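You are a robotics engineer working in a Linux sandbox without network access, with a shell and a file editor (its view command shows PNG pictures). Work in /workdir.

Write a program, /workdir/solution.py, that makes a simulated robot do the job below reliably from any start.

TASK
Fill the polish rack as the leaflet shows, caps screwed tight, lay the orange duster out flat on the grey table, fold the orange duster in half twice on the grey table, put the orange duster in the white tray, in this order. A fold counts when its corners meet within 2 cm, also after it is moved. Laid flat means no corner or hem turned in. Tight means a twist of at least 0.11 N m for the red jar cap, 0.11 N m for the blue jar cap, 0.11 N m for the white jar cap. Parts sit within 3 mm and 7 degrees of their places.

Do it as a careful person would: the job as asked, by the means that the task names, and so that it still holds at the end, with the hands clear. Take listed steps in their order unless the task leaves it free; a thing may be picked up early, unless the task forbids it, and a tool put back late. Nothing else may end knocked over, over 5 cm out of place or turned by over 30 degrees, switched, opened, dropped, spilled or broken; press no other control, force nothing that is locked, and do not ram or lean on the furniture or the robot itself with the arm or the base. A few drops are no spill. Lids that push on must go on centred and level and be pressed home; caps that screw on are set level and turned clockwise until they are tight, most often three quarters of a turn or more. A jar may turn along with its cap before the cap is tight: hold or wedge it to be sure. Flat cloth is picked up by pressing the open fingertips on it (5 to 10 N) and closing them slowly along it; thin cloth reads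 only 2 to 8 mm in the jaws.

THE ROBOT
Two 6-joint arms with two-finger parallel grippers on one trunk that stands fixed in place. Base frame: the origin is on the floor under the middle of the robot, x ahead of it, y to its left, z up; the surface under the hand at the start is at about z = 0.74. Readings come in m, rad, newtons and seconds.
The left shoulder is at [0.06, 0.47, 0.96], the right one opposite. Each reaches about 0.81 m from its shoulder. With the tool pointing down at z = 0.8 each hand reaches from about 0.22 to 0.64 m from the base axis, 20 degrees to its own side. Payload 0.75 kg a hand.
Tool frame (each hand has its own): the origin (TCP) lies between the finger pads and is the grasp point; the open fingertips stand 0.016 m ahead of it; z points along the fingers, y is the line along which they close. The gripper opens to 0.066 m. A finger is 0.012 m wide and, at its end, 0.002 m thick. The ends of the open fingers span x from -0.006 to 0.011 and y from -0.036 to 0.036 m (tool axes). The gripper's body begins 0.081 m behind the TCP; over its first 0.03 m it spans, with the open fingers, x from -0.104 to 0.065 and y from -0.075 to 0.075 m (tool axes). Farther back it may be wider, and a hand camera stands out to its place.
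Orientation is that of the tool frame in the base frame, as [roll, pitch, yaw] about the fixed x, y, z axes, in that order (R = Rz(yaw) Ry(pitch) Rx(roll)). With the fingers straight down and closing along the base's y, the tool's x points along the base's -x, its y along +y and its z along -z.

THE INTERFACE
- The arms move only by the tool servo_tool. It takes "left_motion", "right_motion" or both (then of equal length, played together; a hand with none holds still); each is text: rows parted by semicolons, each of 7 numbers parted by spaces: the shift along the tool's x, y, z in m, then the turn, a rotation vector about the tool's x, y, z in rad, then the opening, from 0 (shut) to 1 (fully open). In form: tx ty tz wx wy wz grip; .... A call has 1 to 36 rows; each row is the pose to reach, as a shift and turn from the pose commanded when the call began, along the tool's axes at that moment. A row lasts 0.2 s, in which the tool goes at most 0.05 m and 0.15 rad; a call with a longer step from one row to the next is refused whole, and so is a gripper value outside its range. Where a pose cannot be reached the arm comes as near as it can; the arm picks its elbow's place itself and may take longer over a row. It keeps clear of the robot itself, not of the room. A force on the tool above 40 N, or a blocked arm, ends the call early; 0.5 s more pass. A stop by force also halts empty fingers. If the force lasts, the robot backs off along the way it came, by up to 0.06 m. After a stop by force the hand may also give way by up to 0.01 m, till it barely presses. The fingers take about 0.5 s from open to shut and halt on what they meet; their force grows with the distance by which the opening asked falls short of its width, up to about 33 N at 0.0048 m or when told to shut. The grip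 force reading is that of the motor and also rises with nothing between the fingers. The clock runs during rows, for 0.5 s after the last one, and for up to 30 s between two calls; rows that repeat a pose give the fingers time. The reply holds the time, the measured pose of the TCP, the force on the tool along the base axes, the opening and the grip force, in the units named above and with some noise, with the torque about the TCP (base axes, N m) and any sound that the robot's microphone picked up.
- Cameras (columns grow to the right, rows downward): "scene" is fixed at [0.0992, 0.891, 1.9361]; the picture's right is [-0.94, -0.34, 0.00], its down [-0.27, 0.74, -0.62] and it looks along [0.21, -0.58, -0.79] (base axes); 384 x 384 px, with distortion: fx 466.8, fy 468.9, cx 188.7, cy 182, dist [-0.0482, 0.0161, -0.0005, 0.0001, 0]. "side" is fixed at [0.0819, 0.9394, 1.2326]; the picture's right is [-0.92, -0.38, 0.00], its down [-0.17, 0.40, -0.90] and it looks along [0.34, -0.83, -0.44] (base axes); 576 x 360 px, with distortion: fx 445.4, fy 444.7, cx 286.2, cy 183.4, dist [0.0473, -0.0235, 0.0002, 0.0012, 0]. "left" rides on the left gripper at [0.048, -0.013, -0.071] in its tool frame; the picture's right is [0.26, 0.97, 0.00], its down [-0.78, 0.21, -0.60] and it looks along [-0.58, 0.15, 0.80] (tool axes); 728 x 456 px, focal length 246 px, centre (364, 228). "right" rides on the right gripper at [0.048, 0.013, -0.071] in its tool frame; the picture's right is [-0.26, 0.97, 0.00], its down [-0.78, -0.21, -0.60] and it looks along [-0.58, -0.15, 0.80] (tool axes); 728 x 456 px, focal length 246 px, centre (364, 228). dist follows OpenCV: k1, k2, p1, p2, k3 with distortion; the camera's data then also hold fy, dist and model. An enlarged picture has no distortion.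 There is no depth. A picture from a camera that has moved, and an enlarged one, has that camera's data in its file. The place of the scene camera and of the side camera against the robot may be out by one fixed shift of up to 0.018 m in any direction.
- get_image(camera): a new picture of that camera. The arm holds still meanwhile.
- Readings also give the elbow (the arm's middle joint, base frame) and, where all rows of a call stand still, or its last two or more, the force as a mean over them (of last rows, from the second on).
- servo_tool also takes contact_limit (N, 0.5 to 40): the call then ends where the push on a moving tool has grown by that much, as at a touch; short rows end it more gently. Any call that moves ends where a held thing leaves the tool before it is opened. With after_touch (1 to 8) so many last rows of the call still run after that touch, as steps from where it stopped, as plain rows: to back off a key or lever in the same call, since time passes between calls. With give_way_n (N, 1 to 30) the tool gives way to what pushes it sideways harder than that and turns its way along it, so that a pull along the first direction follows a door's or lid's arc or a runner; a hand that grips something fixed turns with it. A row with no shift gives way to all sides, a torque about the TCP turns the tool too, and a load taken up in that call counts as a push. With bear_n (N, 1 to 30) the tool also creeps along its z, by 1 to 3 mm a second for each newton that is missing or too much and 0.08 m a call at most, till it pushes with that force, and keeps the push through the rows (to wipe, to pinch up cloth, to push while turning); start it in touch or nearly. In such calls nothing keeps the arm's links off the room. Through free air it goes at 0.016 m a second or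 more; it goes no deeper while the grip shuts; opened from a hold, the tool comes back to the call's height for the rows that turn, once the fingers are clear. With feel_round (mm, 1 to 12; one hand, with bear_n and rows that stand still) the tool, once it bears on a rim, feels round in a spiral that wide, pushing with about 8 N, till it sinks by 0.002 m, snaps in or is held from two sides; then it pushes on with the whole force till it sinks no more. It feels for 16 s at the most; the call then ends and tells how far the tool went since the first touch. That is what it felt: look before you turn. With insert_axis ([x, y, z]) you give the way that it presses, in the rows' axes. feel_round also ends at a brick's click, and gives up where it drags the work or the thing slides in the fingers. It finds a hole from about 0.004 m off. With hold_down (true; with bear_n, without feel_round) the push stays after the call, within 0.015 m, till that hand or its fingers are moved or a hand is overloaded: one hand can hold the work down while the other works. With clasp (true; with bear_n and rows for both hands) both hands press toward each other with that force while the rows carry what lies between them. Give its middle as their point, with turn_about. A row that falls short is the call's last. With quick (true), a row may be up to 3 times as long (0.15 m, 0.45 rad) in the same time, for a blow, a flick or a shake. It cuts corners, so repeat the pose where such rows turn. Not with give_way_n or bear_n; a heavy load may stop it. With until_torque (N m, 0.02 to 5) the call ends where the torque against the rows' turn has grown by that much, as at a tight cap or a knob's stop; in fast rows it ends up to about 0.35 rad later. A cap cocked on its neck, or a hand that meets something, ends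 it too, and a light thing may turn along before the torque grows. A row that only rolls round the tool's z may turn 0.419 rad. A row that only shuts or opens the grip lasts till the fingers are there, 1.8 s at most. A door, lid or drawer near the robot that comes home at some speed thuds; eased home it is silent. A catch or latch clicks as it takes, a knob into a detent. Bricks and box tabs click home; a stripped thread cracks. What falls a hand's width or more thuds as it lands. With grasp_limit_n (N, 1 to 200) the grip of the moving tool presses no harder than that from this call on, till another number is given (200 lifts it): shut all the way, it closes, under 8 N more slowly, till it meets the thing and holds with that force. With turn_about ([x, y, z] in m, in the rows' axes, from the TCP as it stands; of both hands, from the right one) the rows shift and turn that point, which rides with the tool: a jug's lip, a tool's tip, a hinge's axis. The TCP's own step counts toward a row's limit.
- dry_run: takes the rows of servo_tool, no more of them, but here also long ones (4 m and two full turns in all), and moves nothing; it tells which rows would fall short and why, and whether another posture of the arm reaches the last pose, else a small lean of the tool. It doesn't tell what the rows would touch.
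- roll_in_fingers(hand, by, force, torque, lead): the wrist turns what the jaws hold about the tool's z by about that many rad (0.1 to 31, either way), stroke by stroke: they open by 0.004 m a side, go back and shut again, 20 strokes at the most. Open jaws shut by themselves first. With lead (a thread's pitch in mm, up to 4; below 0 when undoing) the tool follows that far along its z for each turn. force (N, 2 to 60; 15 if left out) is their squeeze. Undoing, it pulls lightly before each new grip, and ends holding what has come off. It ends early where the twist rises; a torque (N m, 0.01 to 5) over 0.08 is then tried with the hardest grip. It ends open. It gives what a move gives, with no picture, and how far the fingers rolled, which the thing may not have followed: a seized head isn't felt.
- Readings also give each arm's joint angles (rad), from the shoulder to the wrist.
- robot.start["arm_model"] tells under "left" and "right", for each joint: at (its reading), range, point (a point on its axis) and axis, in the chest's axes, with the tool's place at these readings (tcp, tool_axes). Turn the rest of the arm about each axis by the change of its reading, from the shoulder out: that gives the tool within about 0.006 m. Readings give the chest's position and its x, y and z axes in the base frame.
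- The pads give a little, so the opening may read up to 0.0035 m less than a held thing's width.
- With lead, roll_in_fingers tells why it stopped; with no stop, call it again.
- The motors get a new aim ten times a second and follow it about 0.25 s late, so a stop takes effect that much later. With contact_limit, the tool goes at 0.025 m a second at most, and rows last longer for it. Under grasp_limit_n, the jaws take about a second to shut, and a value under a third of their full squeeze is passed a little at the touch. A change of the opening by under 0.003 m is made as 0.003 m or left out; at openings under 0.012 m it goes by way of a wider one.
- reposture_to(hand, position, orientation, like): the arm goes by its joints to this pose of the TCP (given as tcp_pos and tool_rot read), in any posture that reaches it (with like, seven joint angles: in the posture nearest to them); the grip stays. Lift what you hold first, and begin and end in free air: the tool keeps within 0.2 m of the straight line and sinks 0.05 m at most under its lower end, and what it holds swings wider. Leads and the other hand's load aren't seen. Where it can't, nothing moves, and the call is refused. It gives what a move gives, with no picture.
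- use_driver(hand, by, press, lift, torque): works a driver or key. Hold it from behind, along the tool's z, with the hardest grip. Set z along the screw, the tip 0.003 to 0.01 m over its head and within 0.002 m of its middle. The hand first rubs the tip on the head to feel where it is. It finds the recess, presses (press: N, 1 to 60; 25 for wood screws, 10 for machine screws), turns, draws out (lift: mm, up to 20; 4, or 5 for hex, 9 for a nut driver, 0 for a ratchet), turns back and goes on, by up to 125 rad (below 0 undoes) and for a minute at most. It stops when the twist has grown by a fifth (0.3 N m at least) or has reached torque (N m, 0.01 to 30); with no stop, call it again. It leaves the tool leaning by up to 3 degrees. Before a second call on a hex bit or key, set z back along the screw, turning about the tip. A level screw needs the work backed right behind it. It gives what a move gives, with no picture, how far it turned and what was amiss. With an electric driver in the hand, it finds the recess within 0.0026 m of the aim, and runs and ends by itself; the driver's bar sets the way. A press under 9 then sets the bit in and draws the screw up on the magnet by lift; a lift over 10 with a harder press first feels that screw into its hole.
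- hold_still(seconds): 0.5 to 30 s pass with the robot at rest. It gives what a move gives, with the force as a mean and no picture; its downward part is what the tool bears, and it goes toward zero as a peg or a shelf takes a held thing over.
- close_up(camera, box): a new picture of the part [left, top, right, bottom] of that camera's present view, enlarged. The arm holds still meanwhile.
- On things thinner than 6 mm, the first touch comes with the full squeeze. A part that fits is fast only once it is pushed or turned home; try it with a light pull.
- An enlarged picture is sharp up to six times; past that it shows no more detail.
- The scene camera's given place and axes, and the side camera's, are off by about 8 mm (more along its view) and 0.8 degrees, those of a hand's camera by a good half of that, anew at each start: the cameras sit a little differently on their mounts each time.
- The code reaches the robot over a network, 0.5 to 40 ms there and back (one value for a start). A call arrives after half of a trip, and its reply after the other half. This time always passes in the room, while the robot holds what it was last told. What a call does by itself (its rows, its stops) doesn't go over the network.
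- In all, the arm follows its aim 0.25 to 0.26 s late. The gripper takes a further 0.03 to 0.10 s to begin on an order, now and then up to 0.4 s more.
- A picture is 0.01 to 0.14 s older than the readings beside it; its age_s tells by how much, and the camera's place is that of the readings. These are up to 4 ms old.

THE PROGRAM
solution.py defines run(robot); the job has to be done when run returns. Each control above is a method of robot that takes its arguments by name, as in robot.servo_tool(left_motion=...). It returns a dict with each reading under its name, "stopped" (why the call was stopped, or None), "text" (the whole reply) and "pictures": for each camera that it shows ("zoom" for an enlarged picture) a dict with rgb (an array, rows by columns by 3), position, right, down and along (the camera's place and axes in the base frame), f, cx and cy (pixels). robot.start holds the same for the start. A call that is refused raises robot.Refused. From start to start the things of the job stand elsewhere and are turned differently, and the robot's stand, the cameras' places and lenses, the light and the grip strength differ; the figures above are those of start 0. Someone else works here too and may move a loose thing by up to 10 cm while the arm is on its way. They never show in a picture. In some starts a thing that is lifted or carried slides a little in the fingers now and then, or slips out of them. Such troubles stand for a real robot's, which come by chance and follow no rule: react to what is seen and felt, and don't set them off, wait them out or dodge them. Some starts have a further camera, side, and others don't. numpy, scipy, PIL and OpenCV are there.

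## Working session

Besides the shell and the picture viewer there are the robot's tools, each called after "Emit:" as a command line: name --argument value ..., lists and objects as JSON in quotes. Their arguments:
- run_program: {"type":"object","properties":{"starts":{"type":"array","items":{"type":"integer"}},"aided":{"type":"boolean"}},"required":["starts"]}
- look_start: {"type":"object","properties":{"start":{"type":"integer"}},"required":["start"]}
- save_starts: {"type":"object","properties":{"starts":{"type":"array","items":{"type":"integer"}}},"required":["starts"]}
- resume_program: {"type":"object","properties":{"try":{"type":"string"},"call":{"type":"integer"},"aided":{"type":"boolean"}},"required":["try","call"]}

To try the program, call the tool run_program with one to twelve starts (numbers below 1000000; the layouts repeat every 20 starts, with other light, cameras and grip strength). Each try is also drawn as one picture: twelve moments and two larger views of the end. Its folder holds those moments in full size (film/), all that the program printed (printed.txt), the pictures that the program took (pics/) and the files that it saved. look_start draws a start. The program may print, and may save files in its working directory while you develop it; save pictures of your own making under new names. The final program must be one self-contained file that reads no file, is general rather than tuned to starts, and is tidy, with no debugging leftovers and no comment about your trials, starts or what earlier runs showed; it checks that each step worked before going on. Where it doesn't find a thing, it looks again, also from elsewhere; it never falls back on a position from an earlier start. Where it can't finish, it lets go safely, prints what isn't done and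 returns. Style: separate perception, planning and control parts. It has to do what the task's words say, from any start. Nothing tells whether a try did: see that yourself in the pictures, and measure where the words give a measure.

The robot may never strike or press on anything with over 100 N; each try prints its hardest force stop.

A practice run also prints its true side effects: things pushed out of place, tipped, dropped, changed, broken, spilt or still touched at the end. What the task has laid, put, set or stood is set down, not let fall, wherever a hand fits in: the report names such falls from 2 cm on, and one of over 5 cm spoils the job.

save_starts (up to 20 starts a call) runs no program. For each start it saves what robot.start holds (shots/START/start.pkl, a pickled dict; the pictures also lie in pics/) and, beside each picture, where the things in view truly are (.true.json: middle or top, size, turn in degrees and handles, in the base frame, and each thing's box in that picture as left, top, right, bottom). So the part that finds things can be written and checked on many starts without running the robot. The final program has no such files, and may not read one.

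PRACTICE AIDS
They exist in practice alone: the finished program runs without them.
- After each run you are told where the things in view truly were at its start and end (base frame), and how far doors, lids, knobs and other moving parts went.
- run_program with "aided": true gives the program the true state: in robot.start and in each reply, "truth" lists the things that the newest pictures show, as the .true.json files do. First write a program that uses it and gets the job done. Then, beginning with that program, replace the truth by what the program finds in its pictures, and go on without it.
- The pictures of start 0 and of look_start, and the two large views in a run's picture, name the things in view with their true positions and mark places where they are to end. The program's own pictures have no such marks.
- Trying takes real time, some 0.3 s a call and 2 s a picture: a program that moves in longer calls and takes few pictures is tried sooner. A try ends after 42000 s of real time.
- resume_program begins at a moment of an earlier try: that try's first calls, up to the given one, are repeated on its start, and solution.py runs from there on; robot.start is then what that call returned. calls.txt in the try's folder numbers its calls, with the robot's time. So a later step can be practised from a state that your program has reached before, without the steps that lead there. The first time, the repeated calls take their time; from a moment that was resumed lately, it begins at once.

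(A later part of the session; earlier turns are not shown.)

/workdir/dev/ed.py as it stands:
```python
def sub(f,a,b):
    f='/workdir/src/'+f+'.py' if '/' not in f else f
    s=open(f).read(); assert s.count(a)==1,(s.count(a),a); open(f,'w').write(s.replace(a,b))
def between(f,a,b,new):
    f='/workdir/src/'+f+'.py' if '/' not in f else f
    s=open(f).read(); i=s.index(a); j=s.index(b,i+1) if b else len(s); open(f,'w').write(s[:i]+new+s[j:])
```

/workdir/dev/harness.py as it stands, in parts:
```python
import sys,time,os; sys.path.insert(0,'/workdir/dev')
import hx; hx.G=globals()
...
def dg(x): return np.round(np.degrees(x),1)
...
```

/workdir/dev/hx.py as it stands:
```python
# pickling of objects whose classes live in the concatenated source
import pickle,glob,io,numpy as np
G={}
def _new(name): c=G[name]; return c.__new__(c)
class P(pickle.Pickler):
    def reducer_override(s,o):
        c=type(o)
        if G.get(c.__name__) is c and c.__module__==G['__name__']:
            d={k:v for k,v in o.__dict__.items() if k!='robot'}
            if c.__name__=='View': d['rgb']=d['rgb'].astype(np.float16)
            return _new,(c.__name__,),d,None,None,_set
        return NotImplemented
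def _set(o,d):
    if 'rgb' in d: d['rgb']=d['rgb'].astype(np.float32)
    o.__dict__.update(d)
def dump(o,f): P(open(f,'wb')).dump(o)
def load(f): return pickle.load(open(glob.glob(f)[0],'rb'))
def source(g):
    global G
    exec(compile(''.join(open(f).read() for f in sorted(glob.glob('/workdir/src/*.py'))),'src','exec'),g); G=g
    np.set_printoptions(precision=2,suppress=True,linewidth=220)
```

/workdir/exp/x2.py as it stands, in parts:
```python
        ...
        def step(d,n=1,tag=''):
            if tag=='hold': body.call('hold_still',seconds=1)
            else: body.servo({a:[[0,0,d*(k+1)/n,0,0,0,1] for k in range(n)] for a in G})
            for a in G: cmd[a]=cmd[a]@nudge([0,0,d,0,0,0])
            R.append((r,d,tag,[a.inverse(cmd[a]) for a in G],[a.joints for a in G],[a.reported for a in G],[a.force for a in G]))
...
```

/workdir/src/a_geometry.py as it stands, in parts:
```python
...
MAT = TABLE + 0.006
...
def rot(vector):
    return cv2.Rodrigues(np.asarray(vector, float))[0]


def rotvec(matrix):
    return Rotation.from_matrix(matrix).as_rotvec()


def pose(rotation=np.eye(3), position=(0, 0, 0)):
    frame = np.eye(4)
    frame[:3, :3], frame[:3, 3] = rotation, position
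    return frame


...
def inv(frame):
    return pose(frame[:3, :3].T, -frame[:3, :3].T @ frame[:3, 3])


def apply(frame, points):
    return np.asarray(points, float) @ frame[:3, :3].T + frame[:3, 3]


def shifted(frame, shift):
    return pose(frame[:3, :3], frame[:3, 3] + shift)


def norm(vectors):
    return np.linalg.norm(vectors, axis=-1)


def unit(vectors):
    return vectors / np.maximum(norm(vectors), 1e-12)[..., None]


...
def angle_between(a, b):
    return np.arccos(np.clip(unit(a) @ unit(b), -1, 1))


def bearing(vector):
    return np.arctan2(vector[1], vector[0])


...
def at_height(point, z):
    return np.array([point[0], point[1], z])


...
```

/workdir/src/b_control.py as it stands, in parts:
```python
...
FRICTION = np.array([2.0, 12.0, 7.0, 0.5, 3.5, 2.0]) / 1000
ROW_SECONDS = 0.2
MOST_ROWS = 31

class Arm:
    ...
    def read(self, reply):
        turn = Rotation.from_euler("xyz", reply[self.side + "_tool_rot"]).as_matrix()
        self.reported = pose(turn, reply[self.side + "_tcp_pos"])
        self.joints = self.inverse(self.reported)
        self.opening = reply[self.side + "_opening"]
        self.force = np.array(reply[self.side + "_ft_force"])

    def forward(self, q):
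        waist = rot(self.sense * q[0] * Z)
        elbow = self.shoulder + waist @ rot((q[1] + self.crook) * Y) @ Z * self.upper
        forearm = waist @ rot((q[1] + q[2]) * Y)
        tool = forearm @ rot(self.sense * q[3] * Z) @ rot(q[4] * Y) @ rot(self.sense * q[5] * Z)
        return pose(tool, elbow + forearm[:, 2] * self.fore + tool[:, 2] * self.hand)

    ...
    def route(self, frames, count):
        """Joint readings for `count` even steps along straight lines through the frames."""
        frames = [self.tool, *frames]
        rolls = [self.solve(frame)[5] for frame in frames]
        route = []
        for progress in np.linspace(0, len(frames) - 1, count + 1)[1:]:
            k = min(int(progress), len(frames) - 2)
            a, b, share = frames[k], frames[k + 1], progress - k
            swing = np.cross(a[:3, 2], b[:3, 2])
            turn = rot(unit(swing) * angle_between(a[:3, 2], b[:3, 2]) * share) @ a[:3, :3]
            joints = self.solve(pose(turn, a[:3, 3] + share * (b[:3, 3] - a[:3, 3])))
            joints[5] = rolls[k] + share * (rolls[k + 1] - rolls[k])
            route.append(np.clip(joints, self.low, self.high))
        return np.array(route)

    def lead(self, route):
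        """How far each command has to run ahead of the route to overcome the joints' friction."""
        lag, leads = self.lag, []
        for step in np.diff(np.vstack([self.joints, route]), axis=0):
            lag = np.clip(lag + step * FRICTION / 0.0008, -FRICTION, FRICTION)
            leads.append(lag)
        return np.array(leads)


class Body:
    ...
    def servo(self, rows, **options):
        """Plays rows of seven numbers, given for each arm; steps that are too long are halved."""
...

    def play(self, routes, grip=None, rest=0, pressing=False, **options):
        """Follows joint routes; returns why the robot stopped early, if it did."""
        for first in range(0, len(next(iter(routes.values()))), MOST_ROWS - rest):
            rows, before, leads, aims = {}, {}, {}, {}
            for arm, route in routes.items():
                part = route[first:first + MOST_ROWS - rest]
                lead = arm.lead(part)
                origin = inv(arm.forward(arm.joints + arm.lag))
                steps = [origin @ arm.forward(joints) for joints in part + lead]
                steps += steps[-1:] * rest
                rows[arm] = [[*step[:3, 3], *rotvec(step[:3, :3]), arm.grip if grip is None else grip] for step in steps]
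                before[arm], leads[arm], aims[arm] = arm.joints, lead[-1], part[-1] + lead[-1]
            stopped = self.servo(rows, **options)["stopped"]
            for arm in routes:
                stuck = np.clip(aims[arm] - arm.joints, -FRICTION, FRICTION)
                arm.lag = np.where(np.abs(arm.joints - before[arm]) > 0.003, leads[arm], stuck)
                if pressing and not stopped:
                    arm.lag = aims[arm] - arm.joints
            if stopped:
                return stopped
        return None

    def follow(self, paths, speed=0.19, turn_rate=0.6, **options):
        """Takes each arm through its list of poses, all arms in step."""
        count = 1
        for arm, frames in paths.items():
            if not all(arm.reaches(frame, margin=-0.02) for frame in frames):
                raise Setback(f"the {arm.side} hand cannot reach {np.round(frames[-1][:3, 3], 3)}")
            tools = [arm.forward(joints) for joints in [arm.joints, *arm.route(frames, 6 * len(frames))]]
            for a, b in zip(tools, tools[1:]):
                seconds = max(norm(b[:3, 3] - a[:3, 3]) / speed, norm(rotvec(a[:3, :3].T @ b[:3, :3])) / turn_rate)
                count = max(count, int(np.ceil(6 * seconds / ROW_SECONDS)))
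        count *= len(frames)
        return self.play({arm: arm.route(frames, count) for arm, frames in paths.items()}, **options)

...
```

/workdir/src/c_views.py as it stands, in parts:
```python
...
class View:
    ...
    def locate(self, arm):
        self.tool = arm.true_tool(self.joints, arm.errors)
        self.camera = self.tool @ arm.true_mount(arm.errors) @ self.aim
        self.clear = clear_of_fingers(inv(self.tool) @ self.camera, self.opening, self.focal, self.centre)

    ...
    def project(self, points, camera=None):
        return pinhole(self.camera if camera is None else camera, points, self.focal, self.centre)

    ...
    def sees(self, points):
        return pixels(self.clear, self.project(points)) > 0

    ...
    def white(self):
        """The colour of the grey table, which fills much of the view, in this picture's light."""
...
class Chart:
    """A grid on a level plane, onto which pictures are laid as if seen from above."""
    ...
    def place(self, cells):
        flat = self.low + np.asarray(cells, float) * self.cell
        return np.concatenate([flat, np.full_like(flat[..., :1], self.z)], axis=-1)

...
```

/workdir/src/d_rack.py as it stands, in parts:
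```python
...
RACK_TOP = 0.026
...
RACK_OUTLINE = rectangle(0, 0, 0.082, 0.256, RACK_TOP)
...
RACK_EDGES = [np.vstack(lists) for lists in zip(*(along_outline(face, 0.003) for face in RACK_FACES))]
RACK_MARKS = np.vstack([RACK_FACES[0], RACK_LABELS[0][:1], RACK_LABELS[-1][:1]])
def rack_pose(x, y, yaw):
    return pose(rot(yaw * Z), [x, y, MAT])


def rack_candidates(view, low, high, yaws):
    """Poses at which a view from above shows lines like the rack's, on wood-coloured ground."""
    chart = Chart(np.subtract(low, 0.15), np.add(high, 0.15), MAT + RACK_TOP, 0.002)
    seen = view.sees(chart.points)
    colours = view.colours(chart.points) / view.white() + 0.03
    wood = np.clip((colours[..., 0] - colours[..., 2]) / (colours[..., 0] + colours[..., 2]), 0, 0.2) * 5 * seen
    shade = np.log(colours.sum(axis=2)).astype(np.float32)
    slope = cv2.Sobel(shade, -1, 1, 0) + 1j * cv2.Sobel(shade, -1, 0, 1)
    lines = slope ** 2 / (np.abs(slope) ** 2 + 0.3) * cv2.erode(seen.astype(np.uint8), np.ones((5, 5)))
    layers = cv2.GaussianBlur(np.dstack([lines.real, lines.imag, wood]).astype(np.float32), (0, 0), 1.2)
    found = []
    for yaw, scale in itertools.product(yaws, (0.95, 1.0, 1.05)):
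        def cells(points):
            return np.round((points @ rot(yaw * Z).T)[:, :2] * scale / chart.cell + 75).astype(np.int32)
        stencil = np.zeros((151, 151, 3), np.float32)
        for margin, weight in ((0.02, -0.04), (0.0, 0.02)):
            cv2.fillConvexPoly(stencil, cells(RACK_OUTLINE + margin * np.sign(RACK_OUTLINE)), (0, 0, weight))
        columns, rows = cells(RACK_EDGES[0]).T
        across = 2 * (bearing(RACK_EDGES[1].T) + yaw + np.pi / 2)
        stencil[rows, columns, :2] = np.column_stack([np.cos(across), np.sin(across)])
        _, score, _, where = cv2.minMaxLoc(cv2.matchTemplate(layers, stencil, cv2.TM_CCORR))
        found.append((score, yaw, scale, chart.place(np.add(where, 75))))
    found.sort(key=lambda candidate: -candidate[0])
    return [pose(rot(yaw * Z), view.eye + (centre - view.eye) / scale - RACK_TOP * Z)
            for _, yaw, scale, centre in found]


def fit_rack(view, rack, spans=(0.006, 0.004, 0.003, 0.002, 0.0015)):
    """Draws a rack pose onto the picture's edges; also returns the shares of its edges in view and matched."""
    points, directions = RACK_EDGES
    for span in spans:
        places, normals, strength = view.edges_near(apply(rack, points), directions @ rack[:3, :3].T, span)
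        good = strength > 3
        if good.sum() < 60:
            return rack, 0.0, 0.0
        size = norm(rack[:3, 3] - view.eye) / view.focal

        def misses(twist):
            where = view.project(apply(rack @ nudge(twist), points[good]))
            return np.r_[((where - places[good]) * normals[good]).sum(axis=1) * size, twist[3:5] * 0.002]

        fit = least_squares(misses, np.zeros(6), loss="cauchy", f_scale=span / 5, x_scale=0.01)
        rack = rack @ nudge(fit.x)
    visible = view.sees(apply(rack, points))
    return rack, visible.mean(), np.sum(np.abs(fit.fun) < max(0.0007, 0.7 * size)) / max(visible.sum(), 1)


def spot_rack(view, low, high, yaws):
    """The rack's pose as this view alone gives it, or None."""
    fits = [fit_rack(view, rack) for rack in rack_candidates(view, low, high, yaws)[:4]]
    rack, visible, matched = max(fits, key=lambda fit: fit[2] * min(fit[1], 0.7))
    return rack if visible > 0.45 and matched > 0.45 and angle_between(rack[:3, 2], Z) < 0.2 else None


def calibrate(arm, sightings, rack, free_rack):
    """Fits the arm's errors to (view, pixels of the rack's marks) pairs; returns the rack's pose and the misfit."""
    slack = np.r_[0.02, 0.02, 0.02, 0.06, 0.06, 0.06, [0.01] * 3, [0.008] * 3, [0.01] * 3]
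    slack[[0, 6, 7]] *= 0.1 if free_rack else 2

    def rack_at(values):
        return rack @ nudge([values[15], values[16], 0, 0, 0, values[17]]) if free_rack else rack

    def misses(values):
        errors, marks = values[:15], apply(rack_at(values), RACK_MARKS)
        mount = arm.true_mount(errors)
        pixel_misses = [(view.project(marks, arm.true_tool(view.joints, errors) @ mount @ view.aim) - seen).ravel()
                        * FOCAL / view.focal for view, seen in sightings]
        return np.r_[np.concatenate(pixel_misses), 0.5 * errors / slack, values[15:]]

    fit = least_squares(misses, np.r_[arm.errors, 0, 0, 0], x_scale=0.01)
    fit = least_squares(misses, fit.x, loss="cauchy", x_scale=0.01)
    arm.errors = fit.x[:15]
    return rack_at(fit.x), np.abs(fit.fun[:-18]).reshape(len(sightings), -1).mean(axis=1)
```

View /workdir/view/m.png

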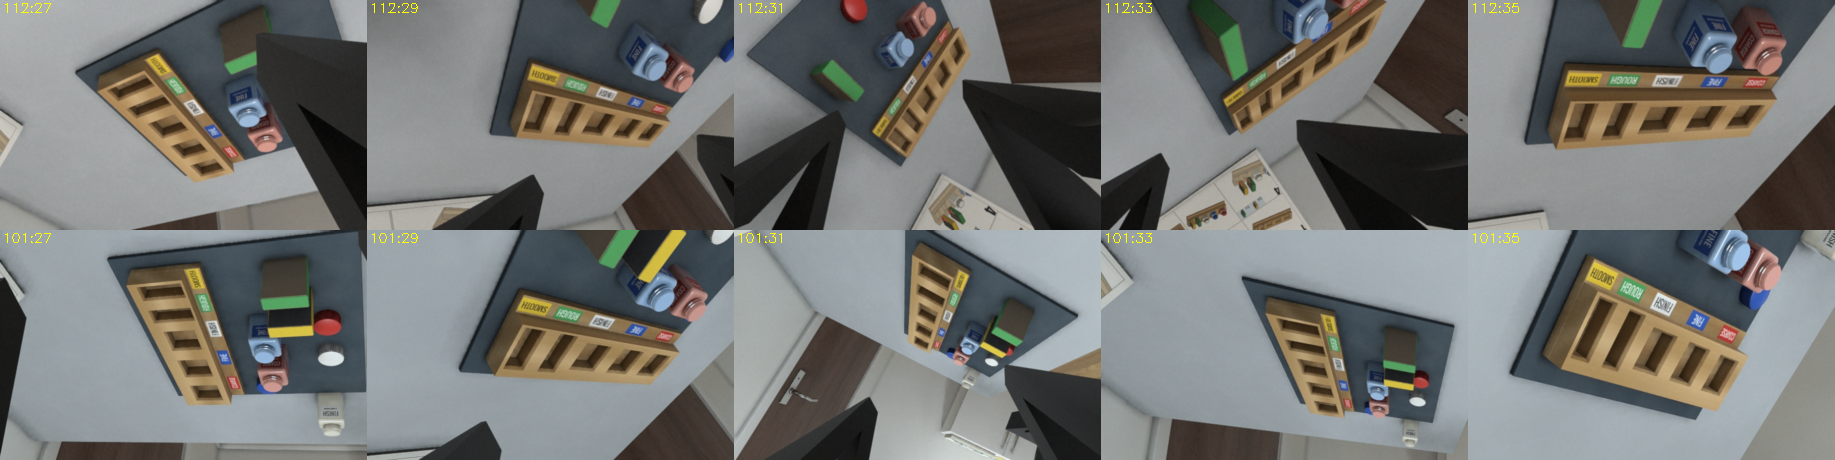

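```bash
cd /workdir && cat > /tmp/e.py <<'E'
import sys; sys.path.insert(0,'/workdir/dev')
from ed import *
between('src/d_rack.py','def rack_candidates','def fit_rack','''def slide_rack(view, screen, reach, guesses):
    """Slides each guessed rack pose over the picture, as both appear on the plane `screen`.

    Returns (guess, shift) pairs, first those that best meet the picture's lines on wood-coloured ground.
    """
    chart = Chart([-reach - 0.18] * 2, [reach + 0.18] * 2, 0, 0.002)
    seen = view.sees(apply(screen, chart.points))
    colours = view.colours(apply(screen, chart.points)) / view.white() + 0.03
    wood = np.clip((colours[..., 0] - colours[..., 2]) / (colours[..., 0] + colours[..., 2]), 0, 0.2) * 5 * seen
    shade = np.log(colours.sum(axis=2)).astype(np.float32)
    slope = cv2.Sobel(shade, -1, 1, 0) + 1j * cv2.Sobel(shade, -1, 0, 1)
    lines = slope ** 2 / (np.abs(slope) ** 2 + 0.3) * cv2.erode(seen.astype(np.uint8), np.ones((5, 5)))
    layers = cv2.GaussianBlur(np.dstack([lines.real, lines.imag, wood]).astype(np.float32), (0, 0), 1.2)
    eye, found = apply(inv(screen), view.eye), []
    for guess in guesses:
        def cells(points):
            rays = apply(inv(screen) @ guess, points) - eye
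            return np.clip((eye - rays * eye[2] / rays[:, 2:])[:, :2] / chart.cell + 90.5, 0, 180)

        stencil = np.zeros((181, 181, 3), np.float32)
        for margin, weight in ((0.02, -0.04), (0.0, 0.02)):
            body = np.vstack([RACK_OUTLINE, RACK_OUTLINE * [1, 1, 0]]) + margin * np.sign(RACK_OUTLINE[[0, 1, 2, 3] * 2]) * [1, 1, 0]
            cv2.fillConvexPoly(stencil, cv2.convexHull(cells(body).astype(np.int32)), (0, 0, weight))
        places = cells(RACK_EDGES[0])
        across = 2 * bearing((cells(RACK_EDGES[0] + 1e-3 * RACK_EDGES[1]) - places).T) + np.pi
        stencil[places[:, 1].astype(int), places[:, 0].astype(int), :2] = np.column_stack([np.cos(across), np.sin(across)])
        _, score, _, where = cv2.minMaxLoc(cv2.matchTemplate(layers, stencil, cv2.TM_CCORR))
        found.append((score, guess, screen[:3, :3] @ chart.place(np.add(where, 90))))
    return [match[1:] for match in sorted(found, key=lambda match: -match[0])]


def guess_rack(view, place, reach):
    """The likeliest pose of the rack within reach of a place, from a view that looks down on it."""
    guesses = [rack_pose(*place[:2], yaw) for yaw in np.radians(np.arange(0, 360, 4))]
    return shifted(*slide_rack(view, pose(position=at_height(place, MAT + RACK_TOP)), reach, guesses)[0])


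''')
between('src/d_rack.py','def spot_rack','def calibrate','''def spot_rack(view, rack):
    """The rack's pose as this view alone gives it, or None; the camera may look some degrees astray."""
    def about_eye(turn):
        return pose(turn, view.eye - turn @ view.eye)

    centre = apply(rack, RACK_TOP * Z)
    sight = centre - view.eye
    screen = pose(turning(Z, -sight), centre)
    guesses = [about_eye(rot(roll * unit(sight))) @ shifted(rack, farther * sight)
               for roll in np.radians([-8, -4, 0, 4, 8]) for farther in (-0.06, 0, 0.06)]
    fits = [fit_rack(view, about_eye(turning(sight, sight + shift)) @ guess)
            for guess, shift in slide_rack(view, screen, 0.1, guesses)[:4]]
    rack, visible, matched = max(fits, key=lambda fit: fit[2] * min(fit[1], 0.7))
    return rack if visible > 0.45 and matched > 0.5 and angle_between(rack[:3, 2], Z) < 0.25 else None


''')
sub('src/a_geometry.py','def bearing(','''def turning(a, b):
    """The least rotation that takes the direction a to the direction b."""
    return rot(unit(np.cross(a, b)) * angle_between(a, b))


def bearing(''')
sub('src/b_control.py','''            swing = np.cross(a[:3, 2], b[:3, 2])
            turn = rot(unit(swing) * angle_between(a[:3, 2], b[:3, 2]) * share) @ a[:3, :3]
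''','''            turn = rot(rotvec(turning(a[:3, 2], b[:3, 2])) * share) @ a[:3, :3]
''')
between('src/b_control.py','    def play(','    def follow(','''    def play(self, routes, grip=None, rest=0, pressing=False, **options):
        """Follows joint routes; returns why the robot stopped early, if it did."""
        while len(next(iter(routes.values()))):
            count = min(arm.rows_for_one_call(route) for arm, route in routes.items())
            rows, before, leads, aims = {}, {}, {}, {}
            for arm, route in routes.items():
                lead = arm.lead(route[:count])
                origin = inv(arm.forward(arm.joints + arm.lag))
                steps = [origin @ arm.forward(joints) for joints in route[:count] + lead]
                steps += steps[-1:] * (rest if count == len(route) else 0)
                rows[arm] = [[*step[:3, 3], *rotvec(step[:3, :3]), arm.grip if grip is None else grip] for step in steps]
                before[arm], leads[arm], aims[arm] = arm.joints, lead[-1], route[count - 1] + lead[-1]
            stopped = self.servo(rows, **options)["stopped"]
            for arm in routes:
                stuck = np.clip(aims[arm] - arm.joints, -FRICTION, FRICTION)
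                arm.lag = np.where(np.abs(arm.joints - before[arm]) > 0.003, leads[arm], stuck)
                if pressing and not stopped:
                    arm.lag = aims[arm] - arm.joints
            if stopped:
                return stopped
            routes = {arm: route[count:] for arm, route in routes.items()}
        return None

''')
sub('src/b_control.py','''    def lead(self, route):''','''    def rows_for_one_call(self, route):
        turns = [norm(rotvec(self.reported[:3, :3].T @ self.forward(joints)[:3, :3])) for joints in route[:MOST_ROWS]]
        return max(1, int(np.sum(np.maximum.accumulate(turns) < 2.0)))

    def lead(self, route):''')
sub('src/b_control.py','MOST_ROWS = 31','MOST_ROWS = 27')
E
cat dev/ed.py; python /tmp/e.py
cat > dev/t5.py <<'E'
import sys,glob,pickle,copy,time; sys.path.insert(0,'/workdir/dev')
import hx; hx.source(globals())
mm=lambda x:np.round(np.asarray(x)*1000,1); dg=lambda x:np.round(np.degrees(x),1)
b0=hx.load('/workdir/runs/031_start104/ck_ready.pkl')[0]
def fresh(k,v):
    a=copy.deepcopy(b0.body.arms[k]); a.errors=np.zeros(15); a.mount=inv(v.tool)@v.camera@inv(v.aim); return a
def one(s):
    V={int(f[-8:-4]):hx.load(f) for f in sorted(glob.glob('/workdir/runs/031_start%s/v/*.pkl'%s))[:22]}; out=''
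    ns=sorted(V); L=fresh(0,V[3]); v=V[3]; t=time.time()
    rack=guess_rack(v,[.5,.35],.28); r=spot_rack(V[4],rack)
    if r is None or 27 not in V or 26 in V: return '%s search %s %s'%(s,mm(rack[:3,3]),r is not None)
    rack=rack_pose(*r[:2,3],bearing(r[:3,0]))
    for arm,idx,free in ((L,ns[2:12],True),(fresh(1,V[27]),ns[12:22],False)):
        S=[]; q=[]
        for n in idx:
            v=V[n]; v.locate(arm); r=spot_rack(v,rack); q.append(r is not None and round(fit_rack(v,r,(.0015,))[2]*100))
            if r is not None:
                S.append((v,v.project(apply(r,RACK_MARKS)))); rack,mis=calibrate(arm,S,rack,free)
        out+='%s %s %s %s %s mis %s\n'%(s,q,dg(arm.errors[:6]),mm(arm.errors[6:12]),dg(arm.errors[12:]),np.round(np.sort(mis)[-3:],2))
    return out+'t %.0f'%(time.time()-t)
from multiprocessing import Pool
cv2.setNumThreads(1)
print('\n'.join(Pool().map(one,sys.argv[1:])))
E
nproc; OMP_NUM_THREADS=1 python dev/t5.py 101 102 104 105 106 107 108 109 112 115 117 119 | sed -E 's/ +/ /g'
```

```text
def sub(f,a,b):
    f='/workdir/src/'+f+'.py' if '/' not in f else f
    s=open(f).read(); assert s.count(a)==1,(s.count(a),a); open(f,'w').write(s.replace(a,b))
def between(f,a,b,new):
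    f='/workdir/src/'+f+'.py' if '/' not in f else f
    s=open(f).read(); i=s.index(a); j=s.index(b,i+1) if b else len(s); open(f,'w').write(s[:i]+new+s[j:])
2
101 [78, 77, 73, 80, 84, 87, 81, 75, 78, 82] [-0. 1. -0.9 -3.5 4. -3.5] [ 0. -0. 0.9 -3.1 -0.5 2.5] [ 0.1 -0. 0.1] mis [0.47 0.58 0.77]
101 [76, 72, 73, 75, 91, 82, 81, 84, 83, 81] [ 0.1 -0.3 0.1 3.4 0.6 2.6] [14.3 -2.7 0.9 2.7 -0.4 3.1] [-0.1 -0.1 0.1] mis [0.18 0.23 0.23]
t 9
102 [75, 73, 73, 73, 68, 71, 85, 84, 88, 76] [ 0. 0.1 0.1 -1.5 -2. 3.8] [ 0. 0. -0.1 -5.9 1.9 -1.3] [-0.4 -0.1 -0.1] mis [0.19 0.29 0.8 ]
102 [68, 82, 81, 83, 79, 74, 84, 82, 79, 79] [ 0.7 0.2 0.1 -0.5 1.4 -2.7] [22. 1.5 1.1 -3.5 -1.9 -5.2] [ 0.1 0. -0.1] mis [0.25 0.27 0.58]
t 10
104 [77, 86, 68, 77, 69, 83, 79, 88, 78, 82] [-0. 0.2 0.1 2.5 -0.3 2.8] [ -0. 0. 2.5 13.1 -1.4 -10.3] [-0. 0.1 -0.1] mis [0.77 0.78 0.8 ]
104 [76, 71, 69, 73, 84, 75, 87, 79, 78, 71] [-0. 0.3 0.4 -1.9 0.4 -0.2] [-6.8 -0.7 3.1 -1.8 1.3 -5.8] [-0.1 0.1 -0. ] mis [0.42 0.52 0.59]
t 9
105 [69, 76, 76, 71, 66, 73, 70, 73, 80, 74] [-0. 0.4 -0.5 -2.8 -2.1 0.4] [-0. 0. 1.6 2.1 -1.5 -1.2] [-0.1 0.1 -0. ] mis [0.4 0.47 1.72]
105 [False, False, False, False, False, False, False, False, False, False] [0. 0. 0. 0. 0. 0.] [0. 0. 0. 0. 0. 0.] [0. 0. 0.] mis [0.4 0.47 1.72]
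t 9
106 [75, 70, 65, 73, 68, 66, 78, 71, 81, 72] [ 0. 0.8 -0.6 -3.5 -0.8 -1.3] [ 0. -0. 2.5 1.2 -4.6 -5.7] [ 0.3 -0.2 0. ] mis [0.3 0.35 0.75]
106 [70, 70, 75, 80, 75, 82, 82, 86, 85, 85] [ 1.3 -0.5 0.3 -0.6 -0.7 -2.7] [21.7 3.6 -2.5 4.4 -4.1 -5.7] [ 0. 0.2 -0.1] mis [0.2 0.23 0.28]
t 10
107 [72, 89, 86, 73, 84, 71, 85, 90, 84, 80] [-0. -0. -0.3 1.6 1.5 -1. ] [ -0. 0. -2.3 -11.4 2.3 0.6] [-0.3 -0.1 0. ] mis [0.3 0.31 0.44]
107 [68, 73, 69, 74, 84, 77, 82, 81, 81] [-0.1 -0.2 -0.2 -0.6 1.8 -2.1] [-5.3 -2.2 -4.5 -2.2 -5.2 5.3] [ 0.5 -0. -0.1] mis [0.24 0.36 0.94]
t 9
108 [77, 76, 78, 80, 75, 85, 78, 85, 82, 83] [ 0. 0.1 0. -1.3 -2.1 1.9] [ 0. -0. 0.4 7.4 -0.1 -3.5] [ 0.2 0.2 -0. ] mis [0.16 0.18 0.24]
108 [75, 71, 78, 82, 84, 68, 83, 70, 75, 91] [ 0.6 0.2 -0.2 -0. 0.8 -2.5] [19.9 -1.3 -0.4 -1.6 -0. -3.1] [ 0.4 0. -0.1] mis [0.24 0.26 0.27]
t 10
109 [79, 82, 73, 75, 68, 74, 85, 80, 81, 79] [ 0. 0.4 -0. -1.9 -0.8 -0.4] [-0. 0. 2.1 0.4 1.4 3.8] [-0.3 -0.2 0. ] mis [0.24 0.28 0.31]
109 [68, 74, 82, 79, 86, 83, 86, 82, 86, 81] [ 0.9 -0.3 0.2 -0.7 -1. -1.2] [ 8.9 0.6 -2.6 1.1 2.4 -2.6] [-0.1 0.1 -0. ] mis [0.24 0.25 0.32]
t 10
112 [75, 91, 69, 70, 68, 81, 86, 80, 84, 81] [-0. 0. 0.2 5.8 -0.1 1.7] [ 0. -0. 3.1 -7.1 2.8 8. ] [ 0.6 0.6 -0. ] mis [0.71 0.81 1.25]
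112 [76, 68, 69, 77, 84] [-2.6 -0.4 0.4 3.6 -1.5 -2.7] [-30.3 -10.3 -0.1 -1.5 -0.9 7.9] [ 0.2 -0.2 -0.1] mis [0.16 0.17 0.35]
t 8
115 [76, 68, 58, 81, 90, 67, 71, 67, 75, 75] [-0. 0.4 -0.2 1.1 1. -2.2] [ 0. -0. 2. 10.3 1.5 -7. ] [-0.1 0.3 0.1] mis [0.55 0.95 1.07]
115 [65, 68, 69, 74, 79, 65, 86, 79] [-1.5 -0.3 -0.5 3.5 -1. -1.8] [-18.3 -2.9 -2.8 -1.3 -1.8 8.3] [-0.1 0.1 -0. ] mis [0.35 0.49 0.62]
t 9
117 [78, 69, 70, 79, 82, 85, 85, 73, 85, 79] [-0. 0. 0.3 0.5 -0.1 -0.6] [ 0. -0. 1.3 -1.8 -1.1 0.3] [-0.2 -0.1 0. ] mis [0.16 0.18 0.21]
117 [78, 74, 71, 79, 84, 77, 88, 80, 82, 69] [-0.1 -0.1 -0. 0.1 0.9 -3.9] [-2.4 -1.8 -0.8 4.6 2.8 1.2] [-0.1 -0. -0.1] mis [0.27 0.33 0.37]
t 10
119 [87, 74, 73, 75, 79, 81, 77, 75, 82, 82] [ 0. -0.1 0.2 1.8 0.6 0.2] [ 0. 0. -0.4 -4.6 -2.2 3.8] [-0.2 -0.3 -0. ] mis [0.24 0.27 0.28]
119 [76, 73, 90, 84, 84, 88, 79, 73, 76] [ 0.2 0.6 -0.9 -2.4 -1.8 0.9] [-19.8 1.3 -3.9 -1.3 -1.1 2.5] [0.6 0.4 0. ] mis [0.18 0.24 0.35]
t 9
```

```bash
cd /workdir && cat > dev/mont.py <<'E'
import cv2,numpy as np
def mont(ims,cols,H,labels=None,f='/workdir/view/m.png'):
    out=[]
    for k,im in enumerate(ims):
        im=np.clip(im,0,255).astype(np.uint8); im=cv2.resize(im,(round(im.shape[1]*H/im.shape[0]),H),interpolation=cv2.INTER_AREA)[...,::-1].copy()
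        if labels: cv2.putText(im,str(labels[k]),(2,12),0,.45,(0,255,255))
        out.append(im)
    rows=[np.hstack(out[i:i+cols]) for i in range(0,len(out),cols)]; W=max(r.shape[1] for r in rows)
    cv2.imwrite(f,np.vstack([np.pad(r,((0,0),(0,W-r.shape[1]),(0,0))) for r in rows]))
E
cat > dev/ds.py <<'E'
import sys,glob,time; sys.path.insert(0,'/workdir/dev')
import hx; hx.source(globals())
from mont import mont
mm=lambda x:np.round(np.asarray(x)*1000,1); dg=lambda x:np.round(np.degrees(x),1)
STARTS=['101','102','104','105','106','108','109','117']
def data(s):
    S=hx.load('/workdir/runs/031_start%s/S.pkl'%s); t=S['truth1']; r=t['beech polish rack']
    S['map']=S['rack']@inv(rack_pose(*r['centre'][:2],np.radians(r['yaw']+90))); S['true']={k:apply(S['map'],v['centre']) for k,v in t.items() if 'jar' in k or 'block' in k}
    return S
E
python - <<'E'
exec(open('/workdir/dev/ds.py').read())
ims=[]
for s in ('104','106','117'): ims+=[v.rgb for v in data(s)['survey']]
mont(ims,3,330)
E
```

```text
(no output)
```

View /workdir/view/m.png

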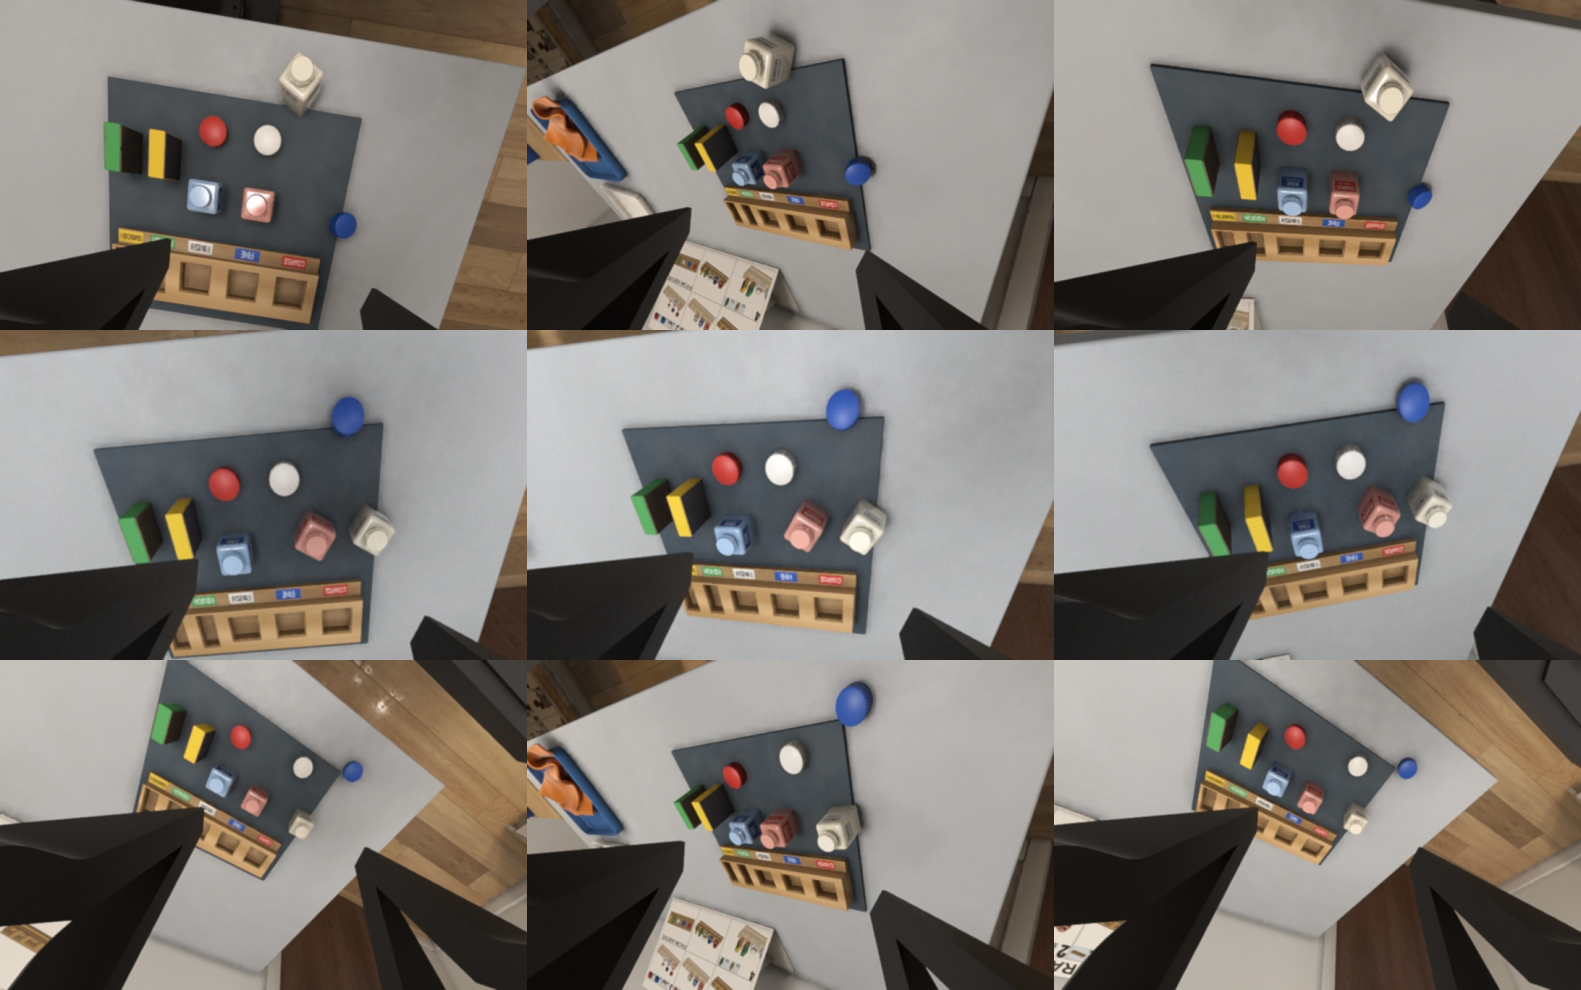

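```bash
cd /workdir && python - <<'E'
exec(open('/workdir/dev/ds.py').read())
C={}
for s in STARTS:
    S=data(s)
    for k,p in S['true'].items():
        t=S['truth1'][k]
        if t['tilt']>0: continue
        top=p+Z*t['size'][2]/2
        for v in S['survey']+[h[0] for h in S['hover'][k]]:
            q=top+np.array([[0,0,0],[.003,0,0],[-.003,0,0],[0,.003,0],[0,-.003,0]])
            if v.sees(q).all():
                c=np.median(v.colours(q),0); w=v.white(); l=np.log(c/w+.02)
                C.setdefault(k,[]).append([l[0]-l[1],l[2]-l[1],l.mean(),c.max(),w[1]])
    for k,q in (('mat',[[-.13,-.05,0],[-.14,-.02,0],[-.16,-.06,0]]),('table',[[-.24,-.1,0],[-.22,.0,0],[0,.2,0]]),('wood',[[.035,0,.026],[.035,.05,.026],[0,.065,.026]])):
        for v in S['survey']:
            for c in v.colours(apply(S['rack'],q))[v.sees(apply(S['rack'],q))]:
                w=v.white(); l=np.log(c/w+.02); C.setdefault(k,[]).append([l[0]-l[1],l[2]-l[1],l.mean(),c.max(),w[1]])
for k,c in C.items():
    c=np.array(c); print(k[:14].ljust(14),len(c),*[np.percentile(c[:,i],[2,15,50,85,98]).round(2 if i<3 else 0) for i in range(5)])
E
```

```text
coarse compoun 40 [0.16 0.29 0.33 0.44 0.51] [-0.22 -0.16 -0.08 -0.08 -0.02] [-0.68 -0.38 -0.01  0.04  0.26] [121. 136. 198. 244. 255.] [ 76. 153. 175. 195. 214.]
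fine compound  40 [-0.14 -0.13 -0.13 -0.01  0.02] [-0.02  0.    0.13  0.14  0.14] [-0.03  0.05  0.12  0.16  0.27] [107. 124. 194. 229. 254.] [ 80. 106. 158. 193. 209.]
rough sanding  38 [-0.59 -0.58 -0.57 -0.56 -0.5 ] [-0.6  -0.57 -0.53 -0.51 -0.48] [-1.01 -0.89 -0.41 -0.38 -0.36] [ 78.  90. 147. 177. 198.] [138. 149. 165. 184. 209.]
smooth sanding 39 [0.06 0.14 0.18 0.26 0.31] [-1.28 -1.21 -1.08 -1.01 -0.91] [-0.83 -0.67 -0.16 -0.14 -0.02] [111. 140. 218. 249. 255.] [109. 147. 170. 192. 209.]
red jar cap    40 [0.64 0.75 0.97 1.05 1.09] [-0.16 -0.14 -0.09 -0.05 -0.03] [-1.05 -0.97 -0.56 -0.3  -0.01] [106. 122. 186. 213. 233.] [ 82. 142. 163. 193. 209.]
blue jar cap   20 [-0.42 -0.38 -0.31 -0.25 -0.23] [0.48 0.51 0.56 0.59 0.6 ] [-0.81 -0.67 -0.54 -0.45 -0.36] [ 96. 112. 146. 179. 191.] [123. 135. 175. 193. 203.]
white jar cap  40 [-0.    0.01  0.02  0.03  0.06] [-0.08 -0.04 -0.03 -0.02  0.02] [-0.09  0.03  0.21  0.3   0.47] [140. 157. 215. 253. 255.] [121. 141. 167. 193. 209.]
mat            72 [-0.1  -0.08 -0.07 -0.06  0.99] [-0.05  0.05  0.06  0.07  0.08] [-1.16 -1.09 -0.88 -0.76 -0.72] [ 51.  59.  72.  87. 164.] [150. 158. 177. 196. 212.]
table          66 [-0.01 -0.    0.    0.    0.01] [-0.01 -0.    0.    0.    0.01] [-0.08 -0.01  0.02  0.06  0.1 ] [154. 163. 178. 202. 214.] [150. 158. 177. 196. 211.]
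wood           67 [0.2  0.2  0.21 0.23 0.24] [-0.42 -0.4  -0.35 -0.33 -0.33] [-0.41 -0.26 -0.18 -0.13 -0.09] [152. 169. 189. 214. 231.] [151. 158. 177. 195. 212.]
finish compoun 25 [0.   0.02 0.03 0.04 0.05] [-0.1  -0.09 -0.08 -0.06 -0.02] [0.05 0.1  0.19 0.28 0.31] [136. 158. 212. 244. 255.] [111. 129. 158. 183. 208.]
```

```bash
cd /workdir && python - <<'E'
exec(open('/workdir/dev/ds.py').read())
ims=[]
for s,ks in (('104',('finish','blue','smooth')),('106',('finish','white','fine'))):
    S=data(s)
    for n in ks:
        k=[k for k in S['hover'] if k.startswith(n)][0]; ims+=[h[0].rgb for h in S['hover'][k]]
mont(ims,4,290)
E
```

```text
(no output)
```

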